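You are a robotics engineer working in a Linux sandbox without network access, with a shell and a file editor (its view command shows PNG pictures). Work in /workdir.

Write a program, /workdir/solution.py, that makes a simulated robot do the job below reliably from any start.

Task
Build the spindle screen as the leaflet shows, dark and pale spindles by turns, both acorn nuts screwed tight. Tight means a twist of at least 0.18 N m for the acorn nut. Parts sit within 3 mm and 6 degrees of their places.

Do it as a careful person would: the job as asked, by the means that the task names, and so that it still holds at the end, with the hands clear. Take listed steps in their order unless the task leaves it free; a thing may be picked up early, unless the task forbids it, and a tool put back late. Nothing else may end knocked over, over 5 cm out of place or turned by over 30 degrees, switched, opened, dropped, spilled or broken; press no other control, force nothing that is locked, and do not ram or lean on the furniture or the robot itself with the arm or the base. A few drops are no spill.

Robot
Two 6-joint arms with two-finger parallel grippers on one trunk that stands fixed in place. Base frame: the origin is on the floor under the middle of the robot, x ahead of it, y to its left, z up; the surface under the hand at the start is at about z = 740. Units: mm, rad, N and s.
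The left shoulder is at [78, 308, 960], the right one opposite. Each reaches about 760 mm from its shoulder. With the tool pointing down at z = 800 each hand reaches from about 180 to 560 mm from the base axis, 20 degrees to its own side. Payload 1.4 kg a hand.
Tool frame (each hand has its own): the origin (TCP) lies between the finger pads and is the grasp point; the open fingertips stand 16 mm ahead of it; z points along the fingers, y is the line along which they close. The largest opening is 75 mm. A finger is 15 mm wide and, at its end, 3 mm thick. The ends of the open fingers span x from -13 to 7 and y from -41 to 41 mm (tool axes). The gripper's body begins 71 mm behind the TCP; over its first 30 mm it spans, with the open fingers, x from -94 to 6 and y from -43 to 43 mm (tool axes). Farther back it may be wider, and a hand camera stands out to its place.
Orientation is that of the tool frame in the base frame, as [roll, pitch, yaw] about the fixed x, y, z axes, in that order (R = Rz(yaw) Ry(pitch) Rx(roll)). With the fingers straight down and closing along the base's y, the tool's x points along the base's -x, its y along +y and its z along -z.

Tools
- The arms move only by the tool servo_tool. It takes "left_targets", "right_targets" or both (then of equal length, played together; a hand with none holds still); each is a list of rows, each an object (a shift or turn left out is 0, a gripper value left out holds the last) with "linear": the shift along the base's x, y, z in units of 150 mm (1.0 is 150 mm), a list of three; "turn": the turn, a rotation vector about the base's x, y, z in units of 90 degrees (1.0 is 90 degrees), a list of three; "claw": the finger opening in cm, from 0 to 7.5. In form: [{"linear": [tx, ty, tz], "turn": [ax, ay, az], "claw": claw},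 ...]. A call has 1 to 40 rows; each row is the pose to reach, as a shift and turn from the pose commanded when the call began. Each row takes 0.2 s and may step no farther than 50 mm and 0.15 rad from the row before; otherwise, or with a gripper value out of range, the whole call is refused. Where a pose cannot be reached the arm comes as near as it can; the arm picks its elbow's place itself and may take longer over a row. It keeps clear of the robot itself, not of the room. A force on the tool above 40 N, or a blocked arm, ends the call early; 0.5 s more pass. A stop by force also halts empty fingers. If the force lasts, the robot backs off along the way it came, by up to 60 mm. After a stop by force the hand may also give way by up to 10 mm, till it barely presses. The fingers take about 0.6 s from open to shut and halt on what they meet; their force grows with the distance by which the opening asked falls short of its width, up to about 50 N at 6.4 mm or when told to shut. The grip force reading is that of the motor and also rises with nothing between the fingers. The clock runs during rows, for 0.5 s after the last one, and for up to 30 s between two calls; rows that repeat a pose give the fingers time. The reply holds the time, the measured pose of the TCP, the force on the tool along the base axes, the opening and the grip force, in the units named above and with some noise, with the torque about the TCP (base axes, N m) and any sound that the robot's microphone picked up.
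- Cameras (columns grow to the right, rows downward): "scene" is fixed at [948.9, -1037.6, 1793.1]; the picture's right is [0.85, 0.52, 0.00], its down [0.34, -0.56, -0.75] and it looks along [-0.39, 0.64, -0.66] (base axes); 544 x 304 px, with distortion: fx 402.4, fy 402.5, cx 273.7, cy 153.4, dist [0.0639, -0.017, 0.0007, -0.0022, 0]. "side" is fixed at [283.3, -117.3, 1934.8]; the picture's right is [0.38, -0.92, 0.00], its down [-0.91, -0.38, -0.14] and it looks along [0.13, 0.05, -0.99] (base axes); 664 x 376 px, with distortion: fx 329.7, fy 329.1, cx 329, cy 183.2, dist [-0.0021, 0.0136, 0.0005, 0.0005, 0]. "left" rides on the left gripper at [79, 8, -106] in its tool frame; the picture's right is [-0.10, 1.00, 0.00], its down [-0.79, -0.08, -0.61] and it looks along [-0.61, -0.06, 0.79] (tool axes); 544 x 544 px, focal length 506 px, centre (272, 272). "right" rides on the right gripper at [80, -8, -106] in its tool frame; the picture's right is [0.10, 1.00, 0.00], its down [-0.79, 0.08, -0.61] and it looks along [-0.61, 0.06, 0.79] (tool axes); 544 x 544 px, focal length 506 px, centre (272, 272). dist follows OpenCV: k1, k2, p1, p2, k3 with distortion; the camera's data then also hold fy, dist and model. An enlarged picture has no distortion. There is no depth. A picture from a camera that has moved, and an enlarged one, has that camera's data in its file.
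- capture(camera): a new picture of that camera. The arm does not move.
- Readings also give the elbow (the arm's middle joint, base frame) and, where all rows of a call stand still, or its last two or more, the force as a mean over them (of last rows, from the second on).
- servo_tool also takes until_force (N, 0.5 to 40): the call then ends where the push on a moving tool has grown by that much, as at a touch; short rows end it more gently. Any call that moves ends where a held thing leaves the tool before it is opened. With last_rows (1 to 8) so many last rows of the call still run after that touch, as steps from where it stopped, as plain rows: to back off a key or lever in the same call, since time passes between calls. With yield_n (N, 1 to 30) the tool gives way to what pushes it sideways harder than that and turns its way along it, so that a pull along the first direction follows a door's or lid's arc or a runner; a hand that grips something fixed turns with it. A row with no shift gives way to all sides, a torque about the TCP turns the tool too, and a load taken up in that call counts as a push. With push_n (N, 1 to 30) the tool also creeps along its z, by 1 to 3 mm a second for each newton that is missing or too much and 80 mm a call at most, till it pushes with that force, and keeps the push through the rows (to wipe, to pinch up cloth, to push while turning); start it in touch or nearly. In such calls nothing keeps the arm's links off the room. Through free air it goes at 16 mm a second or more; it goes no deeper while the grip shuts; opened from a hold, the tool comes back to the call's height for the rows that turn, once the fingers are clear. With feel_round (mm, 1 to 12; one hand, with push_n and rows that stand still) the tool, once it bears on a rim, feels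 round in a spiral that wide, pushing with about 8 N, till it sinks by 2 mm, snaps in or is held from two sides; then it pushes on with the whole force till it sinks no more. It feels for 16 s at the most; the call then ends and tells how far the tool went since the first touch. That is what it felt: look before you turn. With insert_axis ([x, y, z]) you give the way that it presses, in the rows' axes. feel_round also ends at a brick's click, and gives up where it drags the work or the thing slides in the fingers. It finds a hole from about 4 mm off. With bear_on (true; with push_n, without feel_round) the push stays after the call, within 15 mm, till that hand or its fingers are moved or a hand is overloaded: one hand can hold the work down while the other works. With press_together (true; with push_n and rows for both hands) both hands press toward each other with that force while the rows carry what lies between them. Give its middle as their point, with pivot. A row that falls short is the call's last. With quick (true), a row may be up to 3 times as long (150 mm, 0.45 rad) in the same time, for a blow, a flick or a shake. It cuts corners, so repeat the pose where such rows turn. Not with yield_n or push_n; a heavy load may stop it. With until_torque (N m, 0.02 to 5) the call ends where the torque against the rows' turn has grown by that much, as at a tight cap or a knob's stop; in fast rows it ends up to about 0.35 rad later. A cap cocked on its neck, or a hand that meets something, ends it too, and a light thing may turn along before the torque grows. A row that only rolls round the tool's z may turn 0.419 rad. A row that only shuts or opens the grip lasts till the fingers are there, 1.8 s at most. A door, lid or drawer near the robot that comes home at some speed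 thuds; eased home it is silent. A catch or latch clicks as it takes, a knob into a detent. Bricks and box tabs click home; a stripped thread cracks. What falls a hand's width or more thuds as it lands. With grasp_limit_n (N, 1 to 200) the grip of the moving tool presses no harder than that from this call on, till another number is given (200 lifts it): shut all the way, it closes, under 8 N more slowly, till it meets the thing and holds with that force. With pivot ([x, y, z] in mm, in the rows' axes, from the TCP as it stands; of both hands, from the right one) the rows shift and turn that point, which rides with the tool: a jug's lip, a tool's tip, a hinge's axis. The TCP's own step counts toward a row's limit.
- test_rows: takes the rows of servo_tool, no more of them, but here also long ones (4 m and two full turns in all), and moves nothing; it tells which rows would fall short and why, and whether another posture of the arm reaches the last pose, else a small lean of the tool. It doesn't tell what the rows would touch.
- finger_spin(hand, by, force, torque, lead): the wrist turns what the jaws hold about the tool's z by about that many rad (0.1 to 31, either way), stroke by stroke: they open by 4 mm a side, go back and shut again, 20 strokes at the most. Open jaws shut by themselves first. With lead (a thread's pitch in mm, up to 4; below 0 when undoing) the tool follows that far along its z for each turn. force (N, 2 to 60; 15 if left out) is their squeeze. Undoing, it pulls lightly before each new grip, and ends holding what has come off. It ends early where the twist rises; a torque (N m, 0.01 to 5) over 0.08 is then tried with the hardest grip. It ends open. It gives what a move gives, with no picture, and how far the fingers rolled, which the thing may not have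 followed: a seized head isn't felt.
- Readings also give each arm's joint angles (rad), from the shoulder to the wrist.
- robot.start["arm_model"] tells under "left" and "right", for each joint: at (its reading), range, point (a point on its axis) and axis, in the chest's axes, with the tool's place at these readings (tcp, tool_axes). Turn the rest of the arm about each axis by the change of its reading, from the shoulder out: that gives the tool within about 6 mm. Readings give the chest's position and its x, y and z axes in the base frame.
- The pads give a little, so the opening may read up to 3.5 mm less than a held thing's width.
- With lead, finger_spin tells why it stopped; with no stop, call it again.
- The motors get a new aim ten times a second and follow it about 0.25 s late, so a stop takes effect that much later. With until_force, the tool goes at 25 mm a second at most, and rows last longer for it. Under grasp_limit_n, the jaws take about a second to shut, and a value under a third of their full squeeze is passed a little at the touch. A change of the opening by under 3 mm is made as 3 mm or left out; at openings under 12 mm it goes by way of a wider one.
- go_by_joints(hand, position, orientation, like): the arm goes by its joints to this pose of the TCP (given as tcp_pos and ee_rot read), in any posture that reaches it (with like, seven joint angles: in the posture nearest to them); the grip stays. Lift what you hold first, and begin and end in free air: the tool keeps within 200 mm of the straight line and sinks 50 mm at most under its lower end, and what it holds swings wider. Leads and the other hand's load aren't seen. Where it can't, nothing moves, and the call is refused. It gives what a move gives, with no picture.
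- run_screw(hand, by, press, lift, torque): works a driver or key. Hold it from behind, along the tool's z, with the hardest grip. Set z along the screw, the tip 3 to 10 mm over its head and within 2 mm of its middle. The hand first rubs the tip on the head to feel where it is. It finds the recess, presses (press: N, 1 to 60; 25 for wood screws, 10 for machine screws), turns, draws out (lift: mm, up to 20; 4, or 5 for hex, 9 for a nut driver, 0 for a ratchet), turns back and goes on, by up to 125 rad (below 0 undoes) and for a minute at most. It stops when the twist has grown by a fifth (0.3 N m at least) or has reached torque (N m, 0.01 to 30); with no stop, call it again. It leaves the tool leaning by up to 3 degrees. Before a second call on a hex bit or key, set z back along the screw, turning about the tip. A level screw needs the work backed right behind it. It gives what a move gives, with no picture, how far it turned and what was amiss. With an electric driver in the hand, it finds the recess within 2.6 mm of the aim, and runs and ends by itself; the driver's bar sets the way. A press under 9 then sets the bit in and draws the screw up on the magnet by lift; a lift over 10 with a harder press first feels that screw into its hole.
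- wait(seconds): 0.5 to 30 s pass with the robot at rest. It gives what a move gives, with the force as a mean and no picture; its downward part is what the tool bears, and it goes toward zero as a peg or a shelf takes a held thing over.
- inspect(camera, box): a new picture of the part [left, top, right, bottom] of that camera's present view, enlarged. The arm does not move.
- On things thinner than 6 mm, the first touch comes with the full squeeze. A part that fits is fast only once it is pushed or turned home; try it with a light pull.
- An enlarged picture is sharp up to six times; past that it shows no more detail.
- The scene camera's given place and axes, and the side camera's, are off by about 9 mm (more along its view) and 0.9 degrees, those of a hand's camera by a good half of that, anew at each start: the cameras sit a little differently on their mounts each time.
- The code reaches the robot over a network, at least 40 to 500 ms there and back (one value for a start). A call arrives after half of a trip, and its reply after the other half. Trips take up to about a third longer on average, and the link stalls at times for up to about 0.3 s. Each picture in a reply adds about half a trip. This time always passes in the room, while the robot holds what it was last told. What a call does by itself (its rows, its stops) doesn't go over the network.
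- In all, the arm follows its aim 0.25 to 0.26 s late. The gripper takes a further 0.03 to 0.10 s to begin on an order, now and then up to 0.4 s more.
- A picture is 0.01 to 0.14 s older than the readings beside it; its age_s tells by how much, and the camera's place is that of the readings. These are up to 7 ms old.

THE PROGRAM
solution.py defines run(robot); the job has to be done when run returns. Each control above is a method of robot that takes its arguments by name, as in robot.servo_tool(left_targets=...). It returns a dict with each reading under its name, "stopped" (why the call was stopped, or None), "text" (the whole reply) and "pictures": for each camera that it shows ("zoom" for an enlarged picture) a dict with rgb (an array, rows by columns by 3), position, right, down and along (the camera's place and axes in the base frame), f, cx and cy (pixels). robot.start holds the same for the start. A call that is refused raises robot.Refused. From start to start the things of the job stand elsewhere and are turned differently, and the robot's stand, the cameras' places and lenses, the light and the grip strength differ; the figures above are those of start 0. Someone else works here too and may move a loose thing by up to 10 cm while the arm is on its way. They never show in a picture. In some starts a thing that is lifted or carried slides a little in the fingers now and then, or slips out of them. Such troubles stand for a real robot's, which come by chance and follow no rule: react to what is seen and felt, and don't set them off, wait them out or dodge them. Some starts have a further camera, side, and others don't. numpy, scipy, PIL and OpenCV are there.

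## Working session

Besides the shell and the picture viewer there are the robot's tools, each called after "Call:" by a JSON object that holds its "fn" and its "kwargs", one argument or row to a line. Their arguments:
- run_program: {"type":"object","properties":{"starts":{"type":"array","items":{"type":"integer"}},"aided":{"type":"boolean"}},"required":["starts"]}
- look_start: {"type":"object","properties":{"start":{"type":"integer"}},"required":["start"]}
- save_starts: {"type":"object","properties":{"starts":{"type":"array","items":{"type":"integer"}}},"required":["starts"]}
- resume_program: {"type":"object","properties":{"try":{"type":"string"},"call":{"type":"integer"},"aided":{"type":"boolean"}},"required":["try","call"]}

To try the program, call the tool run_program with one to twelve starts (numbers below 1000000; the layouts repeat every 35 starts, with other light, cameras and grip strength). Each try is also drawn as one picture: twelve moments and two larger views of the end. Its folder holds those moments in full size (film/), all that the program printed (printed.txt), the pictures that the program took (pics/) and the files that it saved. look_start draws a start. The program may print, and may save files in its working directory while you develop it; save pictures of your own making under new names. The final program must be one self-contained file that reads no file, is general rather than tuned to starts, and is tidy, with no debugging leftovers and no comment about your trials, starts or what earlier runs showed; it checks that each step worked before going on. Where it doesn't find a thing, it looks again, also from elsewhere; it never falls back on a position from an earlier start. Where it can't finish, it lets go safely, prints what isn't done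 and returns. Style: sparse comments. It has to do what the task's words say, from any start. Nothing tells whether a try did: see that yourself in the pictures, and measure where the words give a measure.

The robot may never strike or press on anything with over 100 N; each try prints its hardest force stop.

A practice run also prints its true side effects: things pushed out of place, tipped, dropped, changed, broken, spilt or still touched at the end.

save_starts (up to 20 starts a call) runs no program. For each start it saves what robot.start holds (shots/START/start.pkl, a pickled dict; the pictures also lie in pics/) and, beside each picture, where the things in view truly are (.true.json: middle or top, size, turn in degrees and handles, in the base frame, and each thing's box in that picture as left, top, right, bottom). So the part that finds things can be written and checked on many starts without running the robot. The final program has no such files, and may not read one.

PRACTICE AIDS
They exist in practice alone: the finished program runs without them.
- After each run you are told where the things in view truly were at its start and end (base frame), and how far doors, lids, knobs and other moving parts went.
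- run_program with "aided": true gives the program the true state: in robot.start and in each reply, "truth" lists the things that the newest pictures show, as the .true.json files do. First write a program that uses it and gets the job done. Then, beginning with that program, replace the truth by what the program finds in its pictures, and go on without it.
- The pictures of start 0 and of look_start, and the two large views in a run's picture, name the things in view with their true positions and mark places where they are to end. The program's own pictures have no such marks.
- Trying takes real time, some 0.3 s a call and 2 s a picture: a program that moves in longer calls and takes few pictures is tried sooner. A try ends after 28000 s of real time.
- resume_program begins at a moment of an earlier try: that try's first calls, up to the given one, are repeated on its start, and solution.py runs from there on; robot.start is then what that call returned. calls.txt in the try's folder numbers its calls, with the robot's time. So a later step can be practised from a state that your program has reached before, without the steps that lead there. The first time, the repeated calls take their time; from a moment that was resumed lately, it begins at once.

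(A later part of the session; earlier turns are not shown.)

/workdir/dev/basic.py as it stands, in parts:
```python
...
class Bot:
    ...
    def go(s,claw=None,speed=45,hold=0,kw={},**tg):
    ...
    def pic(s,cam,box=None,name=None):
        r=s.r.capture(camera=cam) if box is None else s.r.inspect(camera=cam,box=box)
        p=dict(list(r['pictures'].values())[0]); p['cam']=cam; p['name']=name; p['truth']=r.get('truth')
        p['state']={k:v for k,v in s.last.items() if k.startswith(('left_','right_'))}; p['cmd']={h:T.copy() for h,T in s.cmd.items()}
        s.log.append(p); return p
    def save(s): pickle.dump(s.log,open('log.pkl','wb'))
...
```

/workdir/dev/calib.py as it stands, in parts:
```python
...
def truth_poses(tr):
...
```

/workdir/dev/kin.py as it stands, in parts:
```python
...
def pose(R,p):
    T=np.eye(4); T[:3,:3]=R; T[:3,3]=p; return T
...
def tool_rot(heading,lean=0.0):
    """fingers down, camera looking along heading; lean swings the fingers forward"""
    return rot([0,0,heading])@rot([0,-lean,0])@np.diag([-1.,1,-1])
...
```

```bash
cd /workdir && cat dev/kin.py dev/basic.py dev/geo.py dev/show.py
```

```text
import numpy as np
from scipy.spatial.transform import Rotation as Ro

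def unit(v):
    v=np.asarray(v,float); return v/np.linalg.norm(v)
def rot(v): return Ro.from_rotvec(v).as_matrix()
def rotvec(R): return Ro.from_matrix(R).as_rotvec()
def pose(R,p):
    T=np.eye(4); T[:3,:3]=R; T[:3,3]=p; return T
def inv(T): return pose(T[:3,:3].T,-T[:3,:3].T@T[:3,3])
def tool_rot(heading,lean=0.0):
    """fingers down, camera looking along heading; lean swings the fingers forward"""
    return rot([0,0,heading])@rot([0,-lean,0])@np.diag([-1.,1,-1])
J=[0,1,3,4,5,6]
class Kin:
    def __init__(s,start,hand):
        m=start['arm_model'][hand]; c=np.array(start['chest position'])
        s.at=np.array(m['at'])[J]; s.rng=np.array(m['range'])[J]
        s.pt=np.array(m['point'])[J]+c; s.ax=np.array([unit(m['axis'][j]) for j in J])
        U,_,V=np.linalg.svd(np.array(m['tool_axes']).T)
        s.T0=pose(U@V,np.array(m['tcp'])+c)
    def fk(s,q,full=False):
        T=np.eye(4); P=[];A=[]
        for p,a,d in zip(s.pt,s.ax,np.asarray(q)-s.at):
            P.append(T[:3,:3]@p+T[:3,3]);A.append(T[:3,:3]@a)
            R=rot(a*d); T=T@pose(R,p-R@p)
        T=T@s.T0
        if not full: return T
        P=np.array(P);A=np.array(A)
        return T,np.vstack([np.cross(A,T[:3,3]-P).T,A.T]),P
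    def ik(s,T,q=None):
        q=np.array(s.at if q is None else q,float)
        for _ in range(60):
            F,Jc,_P=s.fk(q,True)
            e=np.r_[T[:3,3]-F[:3,3],200*rotvec(T[:3,:3]@F[:3,:3].T)]
            if np.linalg.norm(e)<0.01: break
            Jc[3:]*=200
            d=np.linalg.solve(Jc.T@Jc+4*np.eye(6),Jc.T@e)
            q=np.clip(q+d*min(1,0.4/np.abs(d).max()),s.rng[:,0],s.rng[:,1])
        return q,np.linalg.norm(e)
import numpy as np, pickle, time
from kin import *
class Bot:
    def __init__(s,robot):
        s.r=robot; s.last=dict(robot.start); s.kin={h:Kin(robot.start,h) for h in('left','right')} if 'arm_model' in robot.start else None
        s.cmd={h:s.read(h) for h in('left','right')}; s.log=[]
    def read(s,h): return pose(Ro.from_euler('xyz',s.last[h+'_ee_rot']).as_matrix(),s.last[h+'_tcp_pos'])
    def q(s,h): return np.array(s.last[h+'_joint angles'])[J]
    def go(s,claw=None,speed=45,hold=0,kw={},**tg):
        d={h:(T[:3,3]-s.cmd[h][:3,3],rotvec(T[:3,:3]@s.cmd[h][:3,:3].T)) for h,T in tg.items()}
        n=int(np.ceil(max(max(1,np.linalg.norm(a)/speed,np.linalg.norm(b)/0.14) for a,b in d.values())))
        args={}
        for h,(a,b) in d.items():
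            args[h+'_targets']=[dict(linear=list(a*min(k,n)/n/150),turn=list(b*min(k,n)/n/(np.pi/2)),**({} if claw is None else {'claw':claw/10})) for k in range(1,n+1+hold)]
        r=s.r.servo_tool(**args,**kw); s.last.update(r)
        for h in tg:
            s.cmd[h]=tg[h].copy()
            if r['stopped'] or 'short' in r['text']: print('STOP',r['stopped'],[l for l in r['text'].split('\n') if 'short' in l]); s.cmd[h]=s.read(h)
        return r
    def pic(s,cam,box=None,name=None):
        r=s.r.capture(camera=cam) if box is None else s.r.inspect(camera=cam,box=box)
        p=dict(list(r['pictures'].values())[0]); p['cam']=cam; p['name']=name; p['truth']=r.get('truth')
        p['state']={k:v for k,v in s.last.items() if k.startswith(('left_','right_'))}; p['cmd']={h:T.copy() for h,T in s.cmd.items()}
        s.log.append(p); return p
    def save(s): pickle.dump(s.log,open('log.pkl','wb'))
def campose(p): return pose(np.array([p['right'],p['down'],p['along']]).T,p['position'])
def project(p,X):
    c=(np.asarray(X,float)-p['position'])@np.array([p['right'],p['down'],p['along']]).T
    return c[...,:2]/c[...,2:]*p['f']+[p['cx'],p['cy']]
import numpy as np, cv2
from kin import *

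def apply(T,X): return np.asarray(X,float)@T[:3,:3].T+T[:3,3]
def units(V): return V/(np.linalg.norm(V,axis=-1,keepdims=True)+1e-12)

class Box:
    def __init__(s,lo,hi,bevel=0.0): s.lo,s.hi,s.bevel=np.array(lo,float),np.array(hi,float),bevel
    def edges(s,eye,step):
        lo,hi=s.lo+s.bevel,s.hi-s.bevel; out=[]
        for a in range(3):
            b,c=(a+1)%3,(a+2)%3
            t=np.arange(lo[a]+step/2,hi[a],step); 
            for sb in(-1,1):
                for sc in(-1,1):
                    p=np.zeros(3); p[b]=hi[b] if sb>0 else lo[b]; p[c]=hi[c] if sc>0 else lo[c]
                    front=int(sb*(eye[b]-p[b])>0)+int(sc*(eye[c]-p[c])>0)
                    if front==0 or (front==2 and s.bevel): continue
                    X=np.tile(p,(len(t),1)); X[:,a]=t; D=np.tile(np.eye(3)[a],(len(t),1))
                    N=units(np.cross(D,X-eye)); N*=np.sign(N[:,b]*sb+N[:,c]*sc+1e-9)[:,None]
                    out.append((X+s.bevel*N,D,N))
        return out
    def blocks(s,X,eye):
        d=eye-X; d=np.where(np.abs(d)<1e-9,1e-9,d); m=0.3*s.bevel+0.05
        a,b=(s.lo+m-X)/d,(s.hi-m-X)/d
        return np.maximum(np.minimum(a,b).max(1),0)<np.minimum(np.maximum(a,b).min(1),1)

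class Rim:
    def __init__(s,at,r): s.at,s.r=np.array(at,float),r
    def edges(s,eye,step):
        if eye[2]-s.at[2]<0.2*np.linalg.norm(eye-s.at): return []
        a=np.arange(16)*np.pi/8; U=np.c_[np.cos(a),np.sin(a),0*a]
        return [(s.at+s.r*U,np.c_[-U[:,1],U[:,0],0*a],U)]
    def blocks(s,X,eye): return np.zeros(len(X),bool)

class Lathe:
    def __init__(s,profile,at=(0,0,0)):
        s.r,s.z=np.array(profile,float).T; s.at=np.array(at,float)
        s.zs=np.unique(np.r_[np.arange(s.z[0],s.z[-1],1.0),s.z]); 
        s.rs=np.maximum(np.interp(s.zs-1e-3,s.z,s.r),np.interp(s.zs+1e-3,s.z,s.r))
    def edges(s,eye,step):
        e=eye-s.at; rho=np.hypot(e[0],e[1])+1e-9; az=np.arctan2(e[1],e[0])
        r=np.r_[0,s.r,0]; z=np.r_[s.z[0],s.z,s.z[-1]]
        dr,dz=np.diff(r),np.diff(z); L=np.hypot(dr,dz)+1e-9; nr,nz=dz/L,-dr/L
        # a face is seen for azimuths within ang of the eye's
        c=(nr*r[:-1]-nz*(e[2]-z[:-1]))/(np.maximum(nr,1e-6)*rho); ang=np.arccos(np.clip(c,-1,1))
        rows=[]
        for k in range(len(dr)):
            if abs(c[k])<1 and L[k]>0.8:
                n=int(np.ceil(L[k]/(step if L[k]>30 else 0.4*step)))
                for t in (np.arange(n)+.5)/n: rows.append((r[k]+t*dr[k],z[k]+t*dz[k],ang[k],nr[k],nz[k],0))
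            if k and dr[k-1]*dz[k]-dz[k-1]*dr[k]>0:
                n=int(abs(ang[k]-ang[k-1])*r[k]/(0.4*step)+0.5)
                for t in (np.arange(n)+.5)/max(n,1): rows.append((r[k],z[k],ang[k-1]+t*(ang[k]-ang[k-1]),nr[k]+nr[k-1],nz[k]+nz[k-1],1))
        if not rows: return []
        R,Z,A,NR,NZ,ring=np.tile(np.array(rows),(2,1)).T
        A=az+A*np.repeat([1,-1],len(rows)); C,S=np.cos(A),np.sin(A)
        X=np.c_[R*C,R*S,Z]; M=np.c_[NR*C,NR*S,NZ]
        D=np.where(ring[:,None]>0,np.c_[-S,C,0*C],np.c_[-NZ*C,-NZ*S,NR])
        N=units(np.cross(D,X-e)); N*=np.sign((N*M).sum(1))[:,None]
        X=X+s.at; P=X+0.5*N
        keep=~s.blocks(P+100*units(P-eye),eye)
        return [(X[keep],D[keep],N[keep])]
    def blocks(s,X,eye):
        P=X-s.at; d=eye-X; hit=np.zeros(len(X),bool)
        t=np.clip(-(P[:,:2]*d[:,:2]).sum(1)/((d[:,:2]**2).sum(1)+1e-9),0,1); Q=P+t[:,None]*d
        near=np.hypot(Q[:,0],Q[:,1]); k=np.flatnonzero(near<s.r.max())
        if len(k):
            P,d=P[k],d[k]; t=(s.zs-P[:,2:])/np.where(np.abs(d[:,2:])<1e-6,1e-6,d[:,2:])
            inside=(np.hypot(P[:,:1]+t*d[:,:1],P[:,1:2]+t*d[:,1:2])<s.rs)&(t>0)&(t<1)
            hit[k]=inside.any(1)|(near[k]<np.interp(Q[k,2],s.zs,s.rs,0,0))
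        return hit

def mirrored(half,length=78.0): return half+[(r,length-z) for r,z in half[::-1] if z<length/2]

def samples(bodies,Tc,pic,step=5.0,mask=None):
    """bodies: list of (T,parts). returns X, n(pixel normal), u, body index, part index"""
    eye=Tc[:3,3]; out=[]
    for i,(T,parts) in enumerate(bodies):
        e=apply(inv(T),eye)
        for j,p in enumerate(parts):
            for X,D,N in p.edges(e,step):
                out.append(np.c_[apply(T,X),D@T[:3,:3].T,N@T[:3,:3].T,np.full(len(X),i),np.full(len(X),j)])
    S=np.vstack(out); C=apply(inv(Tc),S[:,:3]); u=C[:,:2]/C[:,2:]*pic['f']+[pic['cx'],pic['cy']]
    H,W=pic['rgb'].shape[:2]; k=(C[:,2]>20)&(u[:,0]>4)&(u[:,0]<W-4)&(u[:,1]>4)&(u[:,1]<H-4)
    if mask is not None: k[k]=~mask[u[k,1].astype(int),u[k,0].astype(int)]
    S,C,u=S[k],C[k],u[k]
    hid=np.zeros(len(S),bool); P=S[:,:3]+0.4*S[:,6:9]+0.5*units(eye-S[:,:3])
    for T,parts in bodies:
        Ti=inv(T); Pl=apply(Ti,P); e=apply(Ti,eye)
        for p in parts: hid|=p.blocks(Pl,e)
    S,C,u=S[~hid],C[~hid],u[~hid]
    D=S[:,3:6]@Tc[:3,:3]; t=units(D[:,:2]-C[:,:2]/C[:,2:]*D[:,2:]); n=np.c_[t[:,1],-t[:,0]]
    N=S[:,6:9]@Tc[:3,:3]; n*=np.sign(((N[:,:2]-C[:,:2]/C[:,2:]*N[:,2:])*n).sum(1)+1e-12)[:,None]
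    return S[:,:3],n,u,S[:,9].astype(int),S[:,10].astype(int)

def prep(pic,blur=0.7):
    im=(pic['rgb'].astype(np.float32)/255)**2.2
    return cv2.GaussianBlur(im,(0,0),blur)
def profile(im,u,n,R,step=0.5):
    k=np.arange(-R-step,R+1.5*step,step); t=np.c_[-n[:,1],n[:,0]]
    P=0
    for j in(-1.2,0,1.2):
        xy=(u-0.5+j*t)[:,None]+k[None,:,None]*n[:,None]
        P=P+cv2.remap(im,xy.astype(np.float32),None,cv2.INTER_CUBIC,borderMode=cv2.BORDER_REPLICATE)/3
    G=(P[:,2:]-P[:,:-2])/(2*step)/(1.8*(np.maximum(P,0).mean((1,2))+0.004)**0.55)[:,None,None]
    m=G.mean(2); return k[1:-1],np.sqrt(m**2+6*((G-m[...,None])**2).mean(2))
def find_edges(im,u,n,R,sig):
    k,G=profile(im,u,n,R)
    peak=np.zeros_like(G,bool); peak[:,1:-1]=(G[:,1:-1]>=G[:,2:])&(G[:,1:-1]>G[:,:-2])
    sc=peak*G/(G+0.02)*np.exp(-0.5*(k/sig)**2); j=np.clip(sc.argmax(1),1,len(k)-2); i=np.arange(len(u))
    a,b,c=G[i,j-1],G[i,j],G[i,j+1]
    d=k[j]+0.5*np.clip(0.5*(a-c)/(a-2*b+c-1e-9),-1,1)
    return d,np.where(peak[i,j],b,0)
def coarse(im,u,n,reach=60,rolls=np.radians(np.arange(-8,8.1,1.5))):
    sm=cv2.GaussianBlur(im,(0,0),1.8)[::2,::2]**0.35
    gx,gy=cv2.Sobel(sm,cv2.CV_32F,1,0)/16,cv2.Sobel(sm,cv2.CV_32F,0,1)/16
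    r=reach//2; maps=[]
    for a in np.arange(8)*np.pi/8:
        G=np.cos(a)*gx+np.sin(a)*gy; m=G.mean(2); g=np.sqrt(m**2+6*((G-m[...,None])**2).mean(2)); maps.append(g/(g+0.01))
    maps=np.array(maps); maps=maps-0.7*np.roll(maps,4,0); pad=r+40
    maps=np.pad(maps,((0,0),(pad,pad),(pad,pad)))
    W=np.lib.stride_tricks.sliding_window_view(maps,(2*r+1,2*r+1),(1,2))
    c=u.mean(0); best=(-1,)
    for ro in rolls:
        R=np.array([[np.cos(ro),-np.sin(ro)],[np.sin(ro),np.cos(ro)]])
        v=(((u-c)@R.T+c)/2).astype(int)+pad-r; b=np.round((np.arctan2(n[:,1],n[:,0])+ro)/(np.pi/8)).astype(int)%8
        S=W[b,v[:,1],v[:,0]].mean(0); j=np.unravel_index(S.argmax(),S.shape)
        if S[j]>best[0]: best=(S[j],(u-c)@R.T+c+2*(np.array(j[::-1])-r))
    return best
def jac(X,Tc,f):
    C=apply(inv(Tc),X); Jp=np.zeros((len(X),2,3)); Jp[:,0,0]=Jp[:,1,1]=1; Jp[:,:,2]=-C[:,:2]/C[:,2:]
    return (Jp*(f/C[:,2])[:,None,None])@Tc[:3,:3].T
def draw(pic,u,n=None,col=(0,255,0),im=None,z=1):
    if im is None: im=cv2.resize((255*(pic['rgb']/255.)**0.75).astype(np.uint8),None,fx=z,fy=z,interpolation=cv2.INTER_CUBIC)
    for p in u: cv2.circle(im,(int((p[0]*z-.5)*16),int((p[1]*z-.5)*16)),12,col,-1,cv2.LINE_AA,4)
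    return im
import sys,pickle,numpy as np,cv2
from PIL import Image
def sheet(ims,out='/tmp/m.png',cols=4,w=None):
    if w: ims=[cv2.resize(i,(w,int(i.shape[0]*w/i.shape[1])),interpolation=cv2.INTER_AREA if w<i.shape[1] else cv2.INTER_CUBIC) for i in ims]
    H=max(i.shape[0] for i in ims);W=max(i.shape[1] for i in ims); cols=min(cols,len(ims))
    M=np.zeros((H*((len(ims)+cols-1)//cols),W*cols,3),np.uint8)
    for k,i in enumerate(ims): M[k//cols*H:k//cols*H+i.shape[0],k%cols*W:k%cols*W+i.shape[1]]=i
    Image.fromarray(M).save(out)
def lab(im,t,gamma=0.75):
    im=(255*(im/255.)**gamma).astype(np.uint8); cv2.putText(im,str(t),(4,18),0,0.6,(255,255,0),1); return im
if __name__=='__main__':
    L=pickle.load(open(sys.argv[1]+'/log.pkl','rb')); names=sys.argv[4:]
    sheet([lab(p['rgb'],p['name']) for n in names for p in L if p['name']==n] if names else [lab(p['rgb'],p['name']) for p in L],cols=int(sys.argv[2]),w=int(sys.argv[3]))
```

```bash
cd /workdir && cat dev/calib.py dev/calib2.py solution.py; ls start0/pics shots/0 shots/0/pics
```

```text
import sys,pickle; sys.path.insert(0,'/workdir/dev')
from geo import *; from basic import campose; from show import *
G0=dict(rl=95,rw=47.5,ry=0,rh=19,ph=33,pb=20,sl=190,sw=23,rod=170,hr=3.8,rr=4,bev=3,pl=200,pw=50,rhr=3.8,rrr=5,irr=5)
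DARK=[(2.5,0),(3.5,2.5),(3.5,9),(7,9),(7,13),(4.5,15),(6,24),(5,28),(7.5,33),(8.5,39)]
PALE=[(2.5,0),(3.5,2.5),(3.5,9),(7,9),(7,13),(4.5,15),(7,20),(8,25),(7,30),(4.5,35),(7,37),(7,39)]
SL=[(-75,-27.5),(-25,-27.5),(25,-27.5),(75,-27.5),(-50,27.5),(0,27.5),(50,27.5)]
def shapes(g,dark=DARK,pale=PALE):
    rodp=[(g['rr'],g['ph']),(g['rr'],193),(3,195),(3,206),(2.3,207)]
    S={}
    for n,p in(('ball spindle',dark),('bobbin spindle',pale)):
        S[n]=[Box((-g['rl'],g['ry']-g['rw'],0),(g['rl'],g['ry']+g['rw'],g['rh']))]+[Lathe(mirrored(p),(x,y,10)) for x,y in SL]
    S['screen plinth']=[Box((-g['pl'],-g['pw'],0),(g['pl'],g['pw'],g['pb']),g['bev']),Box((-g['sl'],-g['sw'],g['pb']),(g['sl'],g['sw'],g['ph']))]+[Rim((x,0,g['ph']),g['hr']) for x in range(-120,121,40)]+[Lathe(rodp,(s*g['rod'],0,0)) for s in(-1,1)]
    S['pierced rail']=[Box((-185,-13,0),(185,13,22))]+[Rim((x,0,22),g['rhr']) for x in range(-120,121,40)]+[Rim((s*g['rod'],0,22),g['rrr']) for s in(-1,1)]
    S['inlaid rail']=[Box((-190,-17,0),(190,17,22))]+[Rim((s*g['rod'],0,22),g['irr']) for s in(-1,1)]
    return S
def truth_poses(tr):
    out={}
    for t in tr:
        if 'spindle' not in t['name']: out[t['name']]=pose(rot([0,0,np.radians(t['yaw'])]),[*t['centre'][:2],740])
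    for n in('ball spindle','bobbin spindle'):
        ts=[t for t in tr if t['name']==n]; P=np.array([t['centre'][:2] for t in ts]); a=np.radians(ts[0]['yaw']); L=np.array(SL)
        R=rot([0,0,a])[:2,:2]; best=min(((np.linalg.norm((P-(P[0]-R@l))[:,None]-L@R.T,axis=2).min(1).sum(),tuple(l)) for l in L))
        c=P[0]-R@np.array(best[1]); L=L[np.linalg.norm((P-c)[:,None]-L@R.T,axis=2).argmin(1)]
        A,B=L-L.mean(0),P-P.mean(0); a=np.arctan2((A[:,0]*B[:,1]-A[:,1]*B[:,0]).sum(),(A*B).sum()); R=rot([0,0,a])
        out[n]=pose(R,[*(P.mean(0)-R[:2,:2]@L.mean(0)),740])
    return out
def darkmask(p):
    im=cv2.GaussianBlur(p['rgb'],(0,0),2).astype(float); m=((im.max(2)-im.min(2))<0.22*im.max(2))&(im.max(2)<110)
    m=cv2.morphologyEx(m.astype(np.uint8),cv2.MORPH_OPEN,np.ones((11,11)))
    return cv2.dilate(m,np.ones((11,11)))>0
def move(T,d): return pose(rot(d[3:])@T[:3,:3],T[:3,3]+d[:3])
def camjac(X,Tc,f): 
    Jx=jac(X,Tc,f); return -np.concatenate([Jx,np.cross((X-Tc[:3,3])[:,None],Jx)],2)
def fitcam(p,bodies,Tc,first=True):
    im=prep(p); mask=darkmask(p); P0=np.diag([1/8.**2]*3+[1/.08**2]*3)
    if first:
      for reach in (int(70*p['f']/506)//2*2,16):
        X,n,u,bi,pi=samples(bodies,Tc,p,5,mask); sc,v=coarse(im,u,n,min(reach,120))
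        Jc=camjac(X,Tc,p['f']).reshape(-1,6); Tc=move(Tc,np.linalg.solve(Jc.T@Jc/1000+P0,Jc.T@(v-u).ravel()/1000))
    for sig in((6,6,4,4,3,2,2,1.5,1,1) if first else (2,1.5,1)):
        X,n,u,bi,pi=samples(bodies,Tc,p,4,mask); d,s=find_edges(im,u,n,int(2*sig+1),sig)
        w=s/(s+0.02)/(1+(d/(0.5*sig))**2); Jc=np.einsum('ni,nij->nj',n,camjac(X,Tc,p['f']))
        Tc=move(Tc,np.linalg.solve(Jc.T@(w[:,None]*Jc)+P0,Jc.T@(w*d)))
    return Tc,(X,n,u,bi,pi,d,s,w)
if __name__=='__main__':
    L=pickle.load(open('/workdir/runs/006_start12/log.pkl','rb')); TP=truth_poses(L[0]['truth']); S=shapes(G0)
    bodies=[(TP[n],S[n]) for n in S]; ims=[]
    for p in L:
        if p['name'] in('rackl0','rackl2','rackr1','pll0','pll3','plr2'):
            Tc,(X,n,u,bi,pi,d,s,w)=fitcam(p,bodies,campose(p)); T0=campose(p)
            print(p['name'],(Tc[:3,3]-T0[:3,3]).round(1),np.degrees(rotvec(Tc[:3,:3]@T0[:3,:3].T)).round(1),np.mean(abs(d)<1))
            ims.append(draw(p,u))
    sheet(ims,cols=3)
import sys; sys.path.insert(0,'/workdir/dev')
from calib import *
from scipy.spatial import cKDTree
g=dict(rl=98,rw=50,ry=0,rh=20,ph=34,pb=20,sl=190,sw=26,rod=168,hr=4.2,rr=5,bev=4,pl=200,pw=50,rhr=4.2,rrr=5.6,irr=5.6,thr=3.9,tz=193,
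 pin=3.9,tip=2.4,col=7.4,colz=13.7,nk=5,nkz=17.2,d1=5.4,d1z=23,d2=7.4,d2z=27,d3=5,d3z=29.7,d4=9,d4z=34,d5=9.6,p1=8,p1z=21.5,p2=8.7,p2z=26,p3=7.7,p3z=31,p4=4.8,p4z=35,p5=7.8,sh=10,pitch=42,pb2=0)
def shapes(g):
    end=[(g['tip'],0),(g['pin'],3),(g['pin'],g['sh']),(g['col'],g['sh']),(g['col'],g['colz']),(g['nk'],g['nkz'])]
    dark=end+[(g['d%d'%k],g['d%dz'%k]) for k in(1,2,3,4)]+[(g['d5'],39)]
    pale=end+[(g['p%d'%k],g['p%dz'%k]) for k in(1,2,3,4)]+[(g['p5'],37),(g['p5'],39)]
    rodp=[(g['rr'],g['ph']),(g['rr'],g['tz']-2),(g['thr'],g['tz']),(g['thr'],205),(3,207)]
    S={}
    for n,p in(('ball spindle',dark),('bobbin spindle',pale)):
        S[n]=[Box((-g['rl'],g['ry']-g['rw'],0),(g['rl'],g['ry']+g['rw'],g['rh']))]+[Lathe(mirrored(p),(x,y,10)) for x,y in SL]
    S['screen plinth']=[Box((-g['pl'],-g['pw'],0),(g['pl'],g['pw'],g['pb']),g['bev']),Box((-g['sl'],-g['sw'],g['pb']),(g['sl'],g['sw'],g['ph']))]+[Rim((x,0,g['ph']),g['hr']) for x in np.arange(-3,4)*g["pitch"]]+[Lathe(rodp,(s*g['rod'],0,0)) for s in(-1,1)]
    S['pierced rail']=[Box((-185,-13,0),(185,13,22))]+[Rim((x,0,22),g['rhr']) for x in np.arange(-3,4)*g["pitch"]]+[Rim((s*g['rod'],0,22),g['rrr']) for s in(-1,1)]
    S['inlaid rail']=[Box((-190,-17,0),(190,17,22))]+[Rim((s*g['rod'],0,22),g['irr']) for s in(-1,1)]
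    return S
def bundle(L,TP,names,keys,iters=5):
    S=shapes(g); cams=[]
    for p in L: cams.append(fitcam(p,[(TP[n],S[n]) for n in names],campose(p))[0])
    for it in range(iters):
        S=shapes(g); nk=len(keys); N=nk+3*len(names); H=np.zeros((N,N)); b=np.zeros(N); fr=[]
        Sk=[shapes({**g,k:g[k]+0.1}) for k in keys]
        for i,p in enumerate(L):
            bodies=[(TP[n],S[n]) for n in names]
            cams[i],_=fitcam(p,bodies,cams[i],False); Tc=cams[i]; sig=[4,3,2,1.5,1,1,1][it]
            X,n,u,bi,pi=samples(bodies,Tc,p,4,darkmask(p)); d,s=find_edges(prep(p),u,n,int(2*sig+1),sig); w=s/(s+0.02)/(1+(d/(0.5*sig))**2)
            fr.append(np.mean(abs(d)<.5))
            Jc=np.einsum('ni,nij->nj',n,camjac(X,Tc,p['f'])); Jg=np.zeros((len(X),N)); Jx=np.einsum('ni,nij->nj',n,jac(X,Tc,p['f']))
            for m,nm in enumerate(names):
                k=bi==m; Jg[k,nk+3*m:nk+3*m+3]=np.c_[Jx[k,:2],np.cross(X[k]-TP[nm][:3,3],Jx[k])[:,2]]
                e=apply(inv(TP[nm]),Tc[:3,3])
                for j in np.unique(pi[k]):
                    kk=np.flatnonzero(k&(pi==j)); P0=S[nm][j]
                    for c,S2 in enumerate(Sk):
                        P=S2[nm][j]
                        if all(np.array_equal(v,P.__dict__[a]) for a,v in P0.__dict__.items()): continue
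                        E=P.edges(e,4)
                        if not E: continue
                        X2=apply(TP[nm],np.vstack([a[0] for a in E])); N2=np.vstack([a[2] for a in E])@TP[nm][:3,:3].T
                        ds,ix=cKDTree(X2).query(X[kk]); Jg[kk,c]=np.clip(((X2[ix]-X[kk])*Jx[kk]).sum(1)/0.1,-1.5*np.linalg.norm(Jx[kk],axis=1),1.5*np.linalg.norm(Jx[kk],axis=1))*(ds<0.4)
            A=np.linalg.inv(Jc.T@(w[:,None]*Jc)+1e-3*np.eye(6)); B=Jg.T@(w[:,None]*Jc)
            H+=Jg.T@(w[:,None]*Jg)-B@A@B.T; b+=Jg.T@(w*d)-B@A@(Jc.T@(w*d))
        x=np.linalg.solve(H+np.diag([10]*nk+[10,10,1e5]*len(names)),b)
        for c,k in enumerate(keys): g[k]+=x[c]*1.3
        for m,nm in enumerate(names): d=x[nk+3*m:][:3]; TP[nm]=move(TP[nm],np.r_[d[:2],0,0,0,d[2]])
        print(it,round(np.median(fr),2),flush=True)
    print({k:round(float(g[k]),2) for k in keys})
    return cams
if __name__=='__main__':
    L=pickle.load(open('/workdir/runs/006_start%s/log.pkl'%sys.argv[1],'rb')); TP=truth_poses(L[0]['truth'])
    if sys.argv[2]=='all':
        L=[p for p in L if p['name'][:2] in('pl','ra','bl') and 'z' not in p['name']]; names=list(shapes(g))
        cams=bundle(L,TP,names,[],5); pickle.dump([(p['name'],p['cam'],p['state'],p['cmd'],campose(p),T) for p,T in zip(L,cams)],open('/tmp/cams%s.pkl'%sys.argv[1],'wb'))
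    elif sys.argv[2]=='pl':
        L=[p for p in L if p['name'].startswith('pl')]; names=['screen plinth','pierced rail','inlaid rail']
        cams=bundle(L,TP,names,'ph pb sl sw rod hr rr bev rhr rrr irr thr tz pitch pl pw'.split(),7)
    else:
        L=[p for p in L if p['name'].startswith('rack')]; names=['ball spindle','bobbin spindle']
        cams=bundle(L,TP,names,[k for k in g if k not in 'ph pb sl sw rod hr rr bev rhr rrr irr thr tz pl pw'.split()],6)
    S=shapes(g)
    sheet([draw(p,samples([(TP[n],S[n]) for n in names],T,p,5,darkmask(p))[2]) for p,T in list(zip(L,cams))[::4][:6]],'/tmp/m_%s.png'%sys.argv[2],3)
import sys; sys.path.insert(0,'/workdir/dev')
from basic import *
def run(robot):
    b=Bot(robot); tr=robot.start['truth']; rng=np.random.default_rng(1)
    pickle.dump(robot.start,open('start.pkl','wb'))
    g=lambda n:[np.array(t['centre']) for t in tr if t['name']==n]
    def look(h,X,heading,lean,dist):
        R=tool_rot(heading,lean); C=np.array([79,8 if h=='left' else -8,-106.]); d=np.array([-.5,0,.866])
        return pose(R,X-R@(C+d*dist))
    D=np.mean(g('ball spindle'),0); P=np.mean(g('bobbin spindle'),0); PL=g('screen plinth')[0]
    home=dict(left=pose(tool_rot(0,0.3),[330,380,1000]),right=pose(tool_rot(0,0.3),[330,-380,1000]))
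    b.go(**home)
    b.go(left=pose(tool_rot(0.5,0.0),[300,600,900]),right=pose(tool_rot(-0.5,0.0),[300,-600,900]))
    for o in (75,55,35,17,0):
        b.go(claw=o,hold=5,**b.cmd)
        for h in b.cmd: b.pic(h,name='f%s%d'%(h[0],o))
    b.go(claw=30,**home)
    # one hand seen by the other
    b.go(left=pose(tool_rot(0,0.0),[330,60,990]),right=pose(tool_rot(1.5,0.75),[330,-130,1060]))
    b.pic('right',name='other0')
    b.go(left=pose(tool_rot(-1.4,0.0),[330,60,990]))
    b.pic('right',name='other1')
    b.go(claw=75,**home)
    for h,X,sg in(('left',D,1),('right',P,-1)):
        n=0
        while n<12:
            T=look(h,X+rng.normal(0,10,3),rng.uniform(-.7,.7),rng.uniform(0,.7),rng.uniform(230,330))
            q,e=b.kin[h].ik(T,b.q(h))
            if e>0.5 or T[2,3]<865 or T[0,3]<270 or abs(T[1,3]-PL[1])<270: continue
            b.go(hold=2,**{h:T}); b.pic(h,name='rack%s%d'%(h[0],n)); n+=1
            if n in (4,8):
                u=project(b.log[-1],X); x,y=np.clip(u-90,0,360).astype(int); b.pic(h,[int(x),int(y),int(x)+180,int(y)+180],name='rackz%s%d'%(h[0],n))
        b.go(**{h:pose(b.cmd[h][:3,:3],np.r_[b.cmd[h][:2,3],1000])}); b.go(**{h:home[h]})
        n=0
        while n<12:
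            T=look(h,PL+[-50,sg*rng.uniform(-60,170),-70],-sg*rng.uniform(-.2,1.4),rng.uniform(-.1,.4),rng.uniform(330,420))
            q,e=b.kin[h].ik(T,b.q(h))
            if e>0.5 or T[2,3]<985 or T[0,3]<250 or sg*T[1,3]<-80: continue
            b.go(hold=2,**{h:T}); b.pic(h,name='pl%s%d'%(h[0],n)); n+=1
        for k,d in enumerate([(8,0,0),(-8,0,0),(0,8,0),(0,-8,0),(0,0,8),(0,0,-8)]):
            b.go(hold=2,**{h:pose(np.eye(3),d)@T}); b.go(hold=2,**{h:T}); b.pic(h,name='bl%s%d'%(h[0],k))
        b.go(**{h:home[h]})
    b.save()
shots/0:
pics
start.pkl

shots/0/pics:
000_left.json
000_left.png
000_left.true.json
000_right.json
000_right.png
000_right.true.json
000_scene.json
000_scene.png
000_scene.true.json
000_side.json
000_side.png
000_side.true.json

start0/pics:
000_left.json
000_left.png
000_right.json
000_right.png
000_scene.json
000_scene.png
000_side.json
000_side.png
```

View /workdir/start0/pics/000_scene.png

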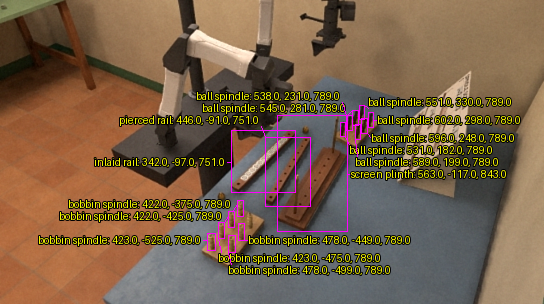

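View /workdir/start0/pics/000_side.png

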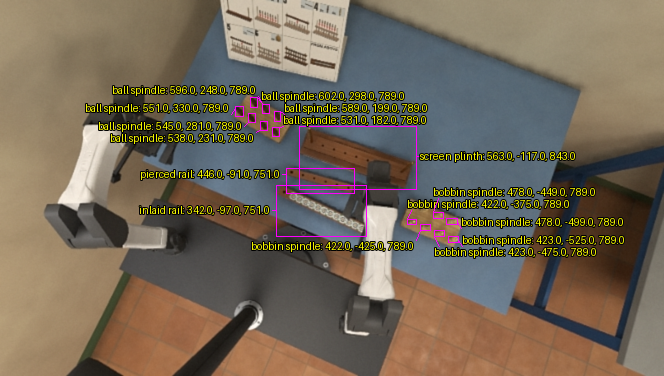

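```bash
cd /workdir && cat > /tmp/tab.py <<'E'
import sys; sys.path.insert(0,'/workdir/dev')
import json,glob
from calib import *
for s in range(35):
    tr={}
    for f in glob.glob(f'shots/{s}/pics/*.true.json'):
        j=json.load(open(f)); j=j if isinstance(j,list) else j.get('things',j)
        for t in j: tr[(t['name'],tuple(t['centre']))]=t
    tr=list(tr.values())
    try: TP=truth_poses(tr)
    except Exception as e: print(s,'err',e); continue
    print(s,' | '.join('%s %4d %4d %4d'%(n[:3],*TP[n][:2,3],np.degrees(np.arctan2(TP[n][1,0],TP[n][0,0]))) if n in TP else n[:3]+' ?' for n in('screen plinth','pierced rail','inlaid rail','ball spindle','bobbin spindle')))
E
python3 /tmp/tab.py; head -c 700 shots/0/pics/000_side.true.json
```

```text
0 scr  563 -117  -86 | pie  446  -91  -83 | inl  342  -97  -92 | bal  568  252  -97 | bob  450 -449  -89
1 scr  601  -79   92 | pie  398   74  -88 | inl  336  -10  -87 | bal  551  254 -106 | bob  435 -330  -83
2 scr  566   10  -96 | pie  437  -11  -91 | inl  347   50  -89 | bal  543  351  -70 | bob  490 -388 -112
3 scr  488   99  -95 | pie  343  102  -87 | inl  265  122  -96 | bal  475  471  -72 | bob  460 -293  -50
4 scr  444   98  -91 | pie  355  165  -89 | inl  294  149  -89 | bal  499  420  -84 | bob  350 -234  -64
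5 scr  583   -4  -97 | pie  439   40  -88 | inl  342   58  -89 | bal  548  375  -75 | bob  541 -378  -74
6 scr  425    3   85 | pie  301 -116  -88 | inl  223   93  -87 | bal  361  358  -64 | bob  450 -356 -102
7 scr  534   81 -101 | pie  375   80  -89 | inl  288   84  -92 | bal  571  436  -83 | bob  441 -284  -68
8 scr  600  -35   77 | pie  430  -79   87 | inl  342  -70  -96 | bal  545  330 -106 | bob  532 -413 -122
9 scr  505    3  -99 | pie  346  -85  -86 | inl  274    8  -91 | bal  492  376  -84 | bob  521 -370 -110
10 scr  550  -94  -84 | pie  413  -73  -91 | inl  303 -103 -102 | bal  449  258  -83 | bob  545 -487 -122
11 scr  509  -23  -92 | pie  279  -60  -78 | inl  180  -16   92 | bal  406  333 -106 | bob  498 -368 -102
12 scr  470  -32  -86 | pie  346  -68  -89 | inl  288  -70  -88 | bal  384  335  -66 | bob  467 -412  -89
13 scr  539  -57  -96 | pie  407  -12  -89 | inl  282  -44  -85 | bal  564  335  -98 | bob  521 -428  -83
14 scr  508  -48  -97 | pie  386   15  -89 | inl  293  -93  -76 | bal  516  284 -121 | bob  534 -375  -50
15 scr  605   77  178 | pie  229   80  -91 | inl  286   71  -88 | bal  541  266  -93 | bob  551 -257 -102
16 scr  543    7 -172 | pie  209  161   89 | inl  222 -281 -101 | bal  398  252  -99 | bob  510 -334  -68
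17 scr  447  110   96 | pie  282   33  -86 | inl  213   88   89 | bal  447  486 -112 | bob  429 -278  -60
18 scr  587  -20  -84 | pie  428  -22   98 | inl  321   -1   98 | bal  556  337 -118 | bob  558 -363  -68
19 scr  471    9   99 | pie  313   78   92 | inl  199    3   97 | bal  477  346 -114 | bob  507 -378 -127
20 scr  550  -55  -94 | pie  409 -104  -88 | inl  313   23  -92 | bal  444  274  -75 | bob  499 -421 -108
21 scr  546  -17  -97 | pie  421   17  -85 | inl  289   54  -88 | bal  414  372  -69 | bob  557 -368 -106
22 scr  588 -119 -105 | pie  438  -80  -91 | inl  376  -99   91 | bal  597  247  -77 | bob  486 -477  -98
23 scr  587   57  -76 | pie  425  106  -89 | inl  351   75   91 | bal  551  435  -70 | bob  434 -298  -83
24 scr  537  196  -91 | pie  345   79  -95 | inl  254   47  -81 | bal  393  436  -92 | bob  417 -247  -85
25 scr  497  -68  -83 | pie  395  -50  -89 | inl  341 -136  -91 | bal  532  270  -90 | bob  559 -438  -83
26 scr  418   65  -82 | pie  270  119  -92 | inl  185   19  -88 | bal  442  401  -80 | bob  359 -307  -76
27 scr  581  129   89 | pie  451   39  -80 | inl  322   98  -98 | bal  374  452  -82 | bob  529 -277  -70
28 scr  509 -104  -94 | pie  405 -117  -91 | inl  328  -75  -92 | bal  533  253 -101 | bob  540 -447  -83
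29 scr  594  -29  -80 | pie  433 -101  -89 | inl  358 -108   97 | bal  486  335  -93 | bob  548 -361  -83
30 scr  558  -91   98 | pie  409 -144  -92 | inl  294 -294  -92 | bal  488  251  -97 | bob  529 -425  -92
31 scr  567   64  -82 | pie  421   44  -92 | inl  351   64  -87 | bal  470  396 -102 | bob  512 -277  -87
32 scr  462  -84  -94 | pie  352 -115  -92 | inl  245 -158  -92 | bal  450  260  -86 | bob  475 -428  -86
33 scr  627   -6  -89 | pie  465   35  -77 | inl  354   56  -86 | bal  528  346  -58 | bob  459 -287  -97
34 scr  585  -79  -84 | pie  430 -134  -97 | inl  351  -61  -91 | bal  468  268  -87 | bob  486 -441  -88
{"time_s": 0.0, "things": [{"name": "screen plinth", "centre": [563.0, -117.0, 843.0], "size": [400.0, 100.0, 207.0], "yaw": -86.0, "tilt": 0, "foot_top_z": [740.0, 947.0], "box": [299, 126, 416, 189]}, {"name": "bobbin spindle", "centre": [422.0, -375.0, 789.0], "size": [16.0, 16.0, 78.0], "yaw": -90.0, "tilt": 0, "foot_top_z": [750.0, 828.0], "box": [407, 219, 416, 224]}, {"name": "ball spindle", "centre": [545.0, 281.0, 789.0], "size": [17.0, 17.0, 78.0], "yaw": -98.0, "tilt": 0, "foot_top_z": [750.0, 828.0], "box": [248, 113, 255, 122]}, {"name": "bobbin spindle", "centre": [422.0, -425.0, 789.0], "size": [16.0, 16.0, 78.0], "yaw": -90.0, "tilt": 0, "foot_top_z": [750.0, 828.0], "box": [
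```

```bash
cd /workdir && cat > solution.py <<'E'
import sys; sys.path.insert(0,'/workdir/dev')
from basic import *
def run(robot):
    b=Bot(robot); tr=robot.start['truth']
    g=lambda n:[np.array(t['centre']) for t in tr if t['name']==n]
    PL=g('screen plinth')[0]
    R=tool_rot(0.5,0.5)
    b.go(claw=0,right=pose(R,[PL[0]-95,PL[1],900]))
    b.go(right=pose(R,[PL[0]-95,PL[1],772]),hold=3,speed=25)
    for k in range(14):
        r=b.go(right=pose(R,[PL[0]-85+10*k,PL[1],772]))
        print(k,r['right_tcp_pos'],r['right_wrist_force'])
    b.go(right=pose(R,[PL[0]-60,PL[1],900]))
    b.pic('scene',name='a')
    b.save()
E
```

```text
(no output)
```

Call:
{"fn": "run_program", "kwargs": {
  "starts": [11],
  "aided": true
}}

```text
start 11: the program ran to its end; ended at 17 s after 18 calls; force stops 0; side effects: none; picture: runs/007_start11/film.png
truly, at the start (base frame, mm): screen plinth middle [509.0, -23.0, 843.0], turned -92.0 degrees; bobbin spindle middle [488.0, -289.0, 789.0], turned -102.0 degrees; ball spindle middle [387.0, 366.0, 789.0], turned -106.0 degrees; bobbin spindle middle [477.0, -338.0, 789.0], turned -102.0 degrees; ball spindle middle [402.0, 413.0, 789.0], turned -106.0 degrees; ball spindle middle [373.0, 318.0, 789.0], turned -106.0 degrees; bobbin spindle middle [466.0, -387.0, 789.0], turned -102.0 degrees; ball spindle middle [359.0, 270.0, 789.0], turned -106.0 degrees; bobbin spindle middle [456.0, -436.0, 789.0], turned -102.0 degrees; ball spindle middle [447.0, 374.0, 789.0], turned -106.0 degrees; ball spindle middle [433.0, 326.0, 789.0], turned -106.0 degrees; bobbin spindle middle [526.0, -374.0, 789.0], turned -102.0 degrees; ball spindle middle [419.0, 278.0, 789.0], turned -106.0 degrees;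 bobbin spindle middle [515.0, -423.0, 789.0], turned -102.0 degrees; pierced rail middle [279.0, -60.0, 751.0], turned -78.0 degrees; inlaid rail middle [180.0, -16.0, 751.0], turned 93.0 degrees
truly, at the end (base frame, mm): screen plinth middle [512.0, -23.0, 843.0], turned -92.0 degrees; bobbin spindle middle [488.0, -289.0, 789.0], turned -102.0 degrees; ball spindle middle [387.0, 366.0, 789.0], turned -106.0 degrees; bobbin spindle middle [477.0, -338.0, 789.0], turned -102.0 degrees; ball spindle middle [402.0, 413.0, 789.0], turned -106.0 degrees; ball spindle middle [373.0, 318.0, 789.0], turned -106.0 degrees; bobbin spindle middle [466.0, -387.0, 789.0], turned -102.0 degrees; ball spindle middle [359.0, 270.0, 789.0], turned -106.0 degrees; bobbin spindle middle [456.0, -436.0, 789.0], turned -102.0 degrees; ball spindle middle [447.0, 374.0, 789.0], turned -106.0 degrees; ball spindle middle [433.0, 326.0, 789.0], turned -106.0 degrees; bobbin spindle middle [526.0, -374.0, 789.0], turned -102.0 degrees; ball spindle middle [419.0, 278.0, 789.0], turned -106.0 degrees; bobbin spindle middle [515.0, -423.0, 789.0], turned -102.0 degrees; pierced rail middle [279.0, -60.0, 751.0], turned -78.0 degrees; inlaid rail middle [180.0, -16.0, 751.0], turned 93.0 degrees
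0 [424.8, -22.7, 773.3] [-4.8, -3.3, 1.9]
1 [435.6, -21.8, 773.3] [-4.1, -1.6, 1.0]
2 [446.4, -22.0, 773.7] [-4.4, -2.4, 1.5]
3 [457.1, -22.1, 774.2] [-4.5, -2.4, 1.7]
4 [465.9, -22.0, 773.7] [-4.4, -2.7, 1.3]
5 [473.7, -22.1, 773.2] [-5.0, -2.3, 1.4]
6 [475.0, -22.2, 771.8] [-8.5, -3.5, 3.5]
7 [475.6, -22.3, 771.7] [-13.3, -3.4, 9.4]
8 [476.4, -22.4, 772.4] [-16.6, -4.4, 13.4]
9 [476.8, -22.7, 772.8] [-19.3, -5.3, 17.5]
10 [477.5, -22.9, 773.4] [-21.7, -5.2, 19.4]
11 [478.4, -22.9, 774.0] [-22.8, -4.7, 22.8]
12 [479.1, -23.1, 774.7] [-24.2, -6.4, 27.4]
13 [479.9, -23.0, 775.5] [-25.5, -5.5, 28.7]
```

```bash
cd /workdir && cat > solution.py <<'E'
import sys; sys.path.insert(0,'/workdir/dev')
from basic import *
def run(robot):
    b=Bot(robot); tr=robot.start['truth']
    g=lambda n:[np.array(t['centre']) for t in tr if t['name']==n]
    PL=g('screen plinth')[0]
    R=tool_rot(0.5,0.55)
    b.go(claw=0,right=pose(R,[PL[0]-95,PL[1],900]))
    b.go(right=pose(R,[PL[0]-95,PL[1],760]),hold=3,speed=25)
    for k in range(15):
        r=b.go(right=pose(R,[PL[0]-85+10*k,PL[1],760]))
        print(k,r['right_tcp_pos'],r['right_wrist_force'])
    b.go(right=pose(R,[PL[0]-60,PL[1],900]))
    b.pic('scene',name='a')
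    b.save()
E
```

```text
(no output)
```

Call:
{"fn": "run_program", "kwargs": {
  "starts": [11],
  "aided": true
}}

```text
start 11: the program ran to its end; ended at 20 s after 19 calls; force stops 5, the hardest at 50 N; side effects: none; picture: runs/008_start11/film.png
truly, at the start (base frame, mm): screen plinth middle [509.0, -23.0, 843.0], turned -92.0 degrees; bobbin spindle middle [488.0, -289.0, 789.0], turned -102.0 degrees; ball spindle middle [387.0, 366.0, 789.0], turned -106.0 degrees; bobbin spindle middle [477.0, -338.0, 789.0], turned -102.0 degrees; ball spindle middle [402.0, 413.0, 789.0], turned -106.0 degrees; ball spindle middle [373.0, 318.0, 789.0], turned -106.0 degrees; bobbin spindle middle [466.0, -387.0, 789.0], turned -102.0 degrees; ball spindle middle [359.0, 270.0, 789.0], turned -106.0 degrees; bobbin spindle middle [456.0, -436.0, 789.0], turned -102.0 degrees; ball spindle middle [447.0, 374.0, 789.0], turned -106.0 degrees; ball spindle middle [433.0, 326.0, 789.0], turned -106.0 degrees; bobbin spindle middle [526.0, -374.0, 789.0], turned -102.0 degrees; ball spindle middle [419.0, 278.0, 789.0], turned -106.0 degrees; bobbin spindle middle [515.0, -423.0, 789.0], turned -102.0 degrees; pierced rail middle [279.0, -60.0, 751.0], turned -78.0 degrees; inlaid rail middle [180.0, -16.0, 751.0], turned 93.0 degrees
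truly, at the end (base frame, mm): screen plinth middle [509.0, -23.0, 843.0], turned -92.0 degrees; bobbin spindle middle [488.0, -289.0, 789.0], turned -102.0 degrees; ball spindle middle [387.0, 366.0, 789.0], turned -106.0 degrees; bobbin spindle middle [477.0, -338.0, 789.0], turned -102.0 degrees; ball spindle middle [402.0, 413.0, 789.0], turned -106.0 degrees; ball spindle middle [373.0, 318.0, 789.0], turned -106.0 degrees; bobbin spindle middle [466.0, -387.0, 789.0], turned -102.0 degrees; ball spindle middle [359.0, 270.0, 789.0], turned -106.0 degrees; bobbin spindle middle [456.0, -436.0, 789.0], turned -102.0 degrees; ball spindle middle [447.0, 374.0, 789.0], turned -106.0 degrees; ball spindle middle [433.0, 326.0, 789.0], turned -106.0 degrees; bobbin spindle middle [526.0, -374.0, 789.0], turned -102.0 degrees; ball spindle middle [419.0, 278.0, 789.0], turned -106.0 degrees; bobbin spindle middle [515.0, -423.0, 789.0], turned -102.0 degrees; pierced rail middle [279.0, -60.0, 751.0], turned -78.0 degrees; inlaid rail middle [180.0, -16.0, 751.0], turned 93.0 degrees
0 [424.2, -23.2, 761.0] [-4.6, -2.8, 2.1]
1 [436.3, -22.3, 762.4] [-3.9, -1.4, 1.3]
2 [446.3, -22.0, 761.5] [-4.1, -2.2, 1.7]
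3 [450.1, -23.0, 759.2] [-6.3, -2.4, 2.0]
4 [451.1, -22.7, 756.0] [-8.9, -2.7, 2.4]
5 [451.5, -23.3, 756.4] [-13.1, -3.3, 7.6]
6 [452.3, -23.6, 757.2] [-17.9, -5.6, 14.2]
7 [452.7, -24.2, 757.2] [-21.9, -5.9, 22.0]
8 [453.1, -24.3, 757.7] [-23.8, -6.8, 24.3]
9 [453.8, -24.1, 758.8] [-25.5, -7.5, 25.8]
STOP stopped in row 1 (right hand): the force on the tool passed its limit at 40 N (the readings are from after the stop); the commanded pose is now the measured one []
10 [450.5, -20.8, 761.3] [0.8, 2.4, 4.5]
STOP stopped in row 3 (right hand): the force on the tool passed its limit at 46 N (the readings are from after the stop); the commanded pose is now the measured one []
11 [450.0, -20.3, 762.4] [2.1, 2.4, 4.5]
STOP stopped in row 3 (right hand): the force on the tool passed its limit at 50 N (the readings are from after the stop); the commanded pose is now the measured one []
12 [450.5, -20.5, 763.4] [2.5, 1.3, 6.2]
STOP stopped in row 3 (right hand): the force on the tool passed its limit at 50 N (the readings are from after the stop); the commanded pose is now the measured one []
13 [451.0, -20.7, 764.3] [3.1, 2.1, 7.2]
STOP stopped in row 4 (right hand): the force on the tool passed its limit at 50 N (the readings are from after the stop); the commanded pose is now the measured one []
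14 [450.9, -20.6, 765.4] [2.5, 2.7, 6.1]
```

```bash
cd /workdir && cat > solution.py <<'E'
import sys; sys.path.insert(0,'/workdir/dev')
from basic import *
def run(robot):
    b=Bot(robot); tr=robot.start['truth']
    t=[t for t in tr if t['name']=='screen plinth'][0]; c=np.array(t['centre']); a=np.radians(t['yaw']); u=np.array([np.cos(a),np.sin(a),0]); u*=np.sign(u[1])
    def P(d,z): return {h:pose(tool_rot(-s*0.2,0.75),np.r_[(c+s*168*u)[:2]+[d,0],z]) for h,s in(('left',1),('right',-1))}
    def show(r,n): print(n,[(r[h+'_tcp_pos'],r[h+'_wrist_force'],r[h+'_opening']) for h in('left','right')])
    b.go(**P(-110,960)); b.go(**P(-70,810)); b.pic('left',name='l0'); b.pic('right',name='r0')
    show(b.go(hold=2,speed=20,**P(4,810)),'at'); b.pic('left',name='l1'); b.pic('right',name='r1')
    show(b.go(claw=0,hold=6,**P(4,810)),'shut'); b.pic('left',name='l2'); b.pic('right',name='r2')
    for z in(815,820,825,830,835): show(b.go(hold=1,**P(4,z)),z)
    b.pic('left',name='l3'); b.pic('scene',[180,60,420,280],name='s3')
    for x in(-10,-25,-50,-90): show(b.go(hold=1,speed=10,**P(x,835)),x)
    show(b.go(hold=1,speed=5,**P(-90,810)),'down')
    b.go(claw=75,hold=4,**b.cmd); b.go(speed=20,**P(-140,850))
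    b.pic('left',name='l4')
    b.save()
E
```

```text
(no output)
```

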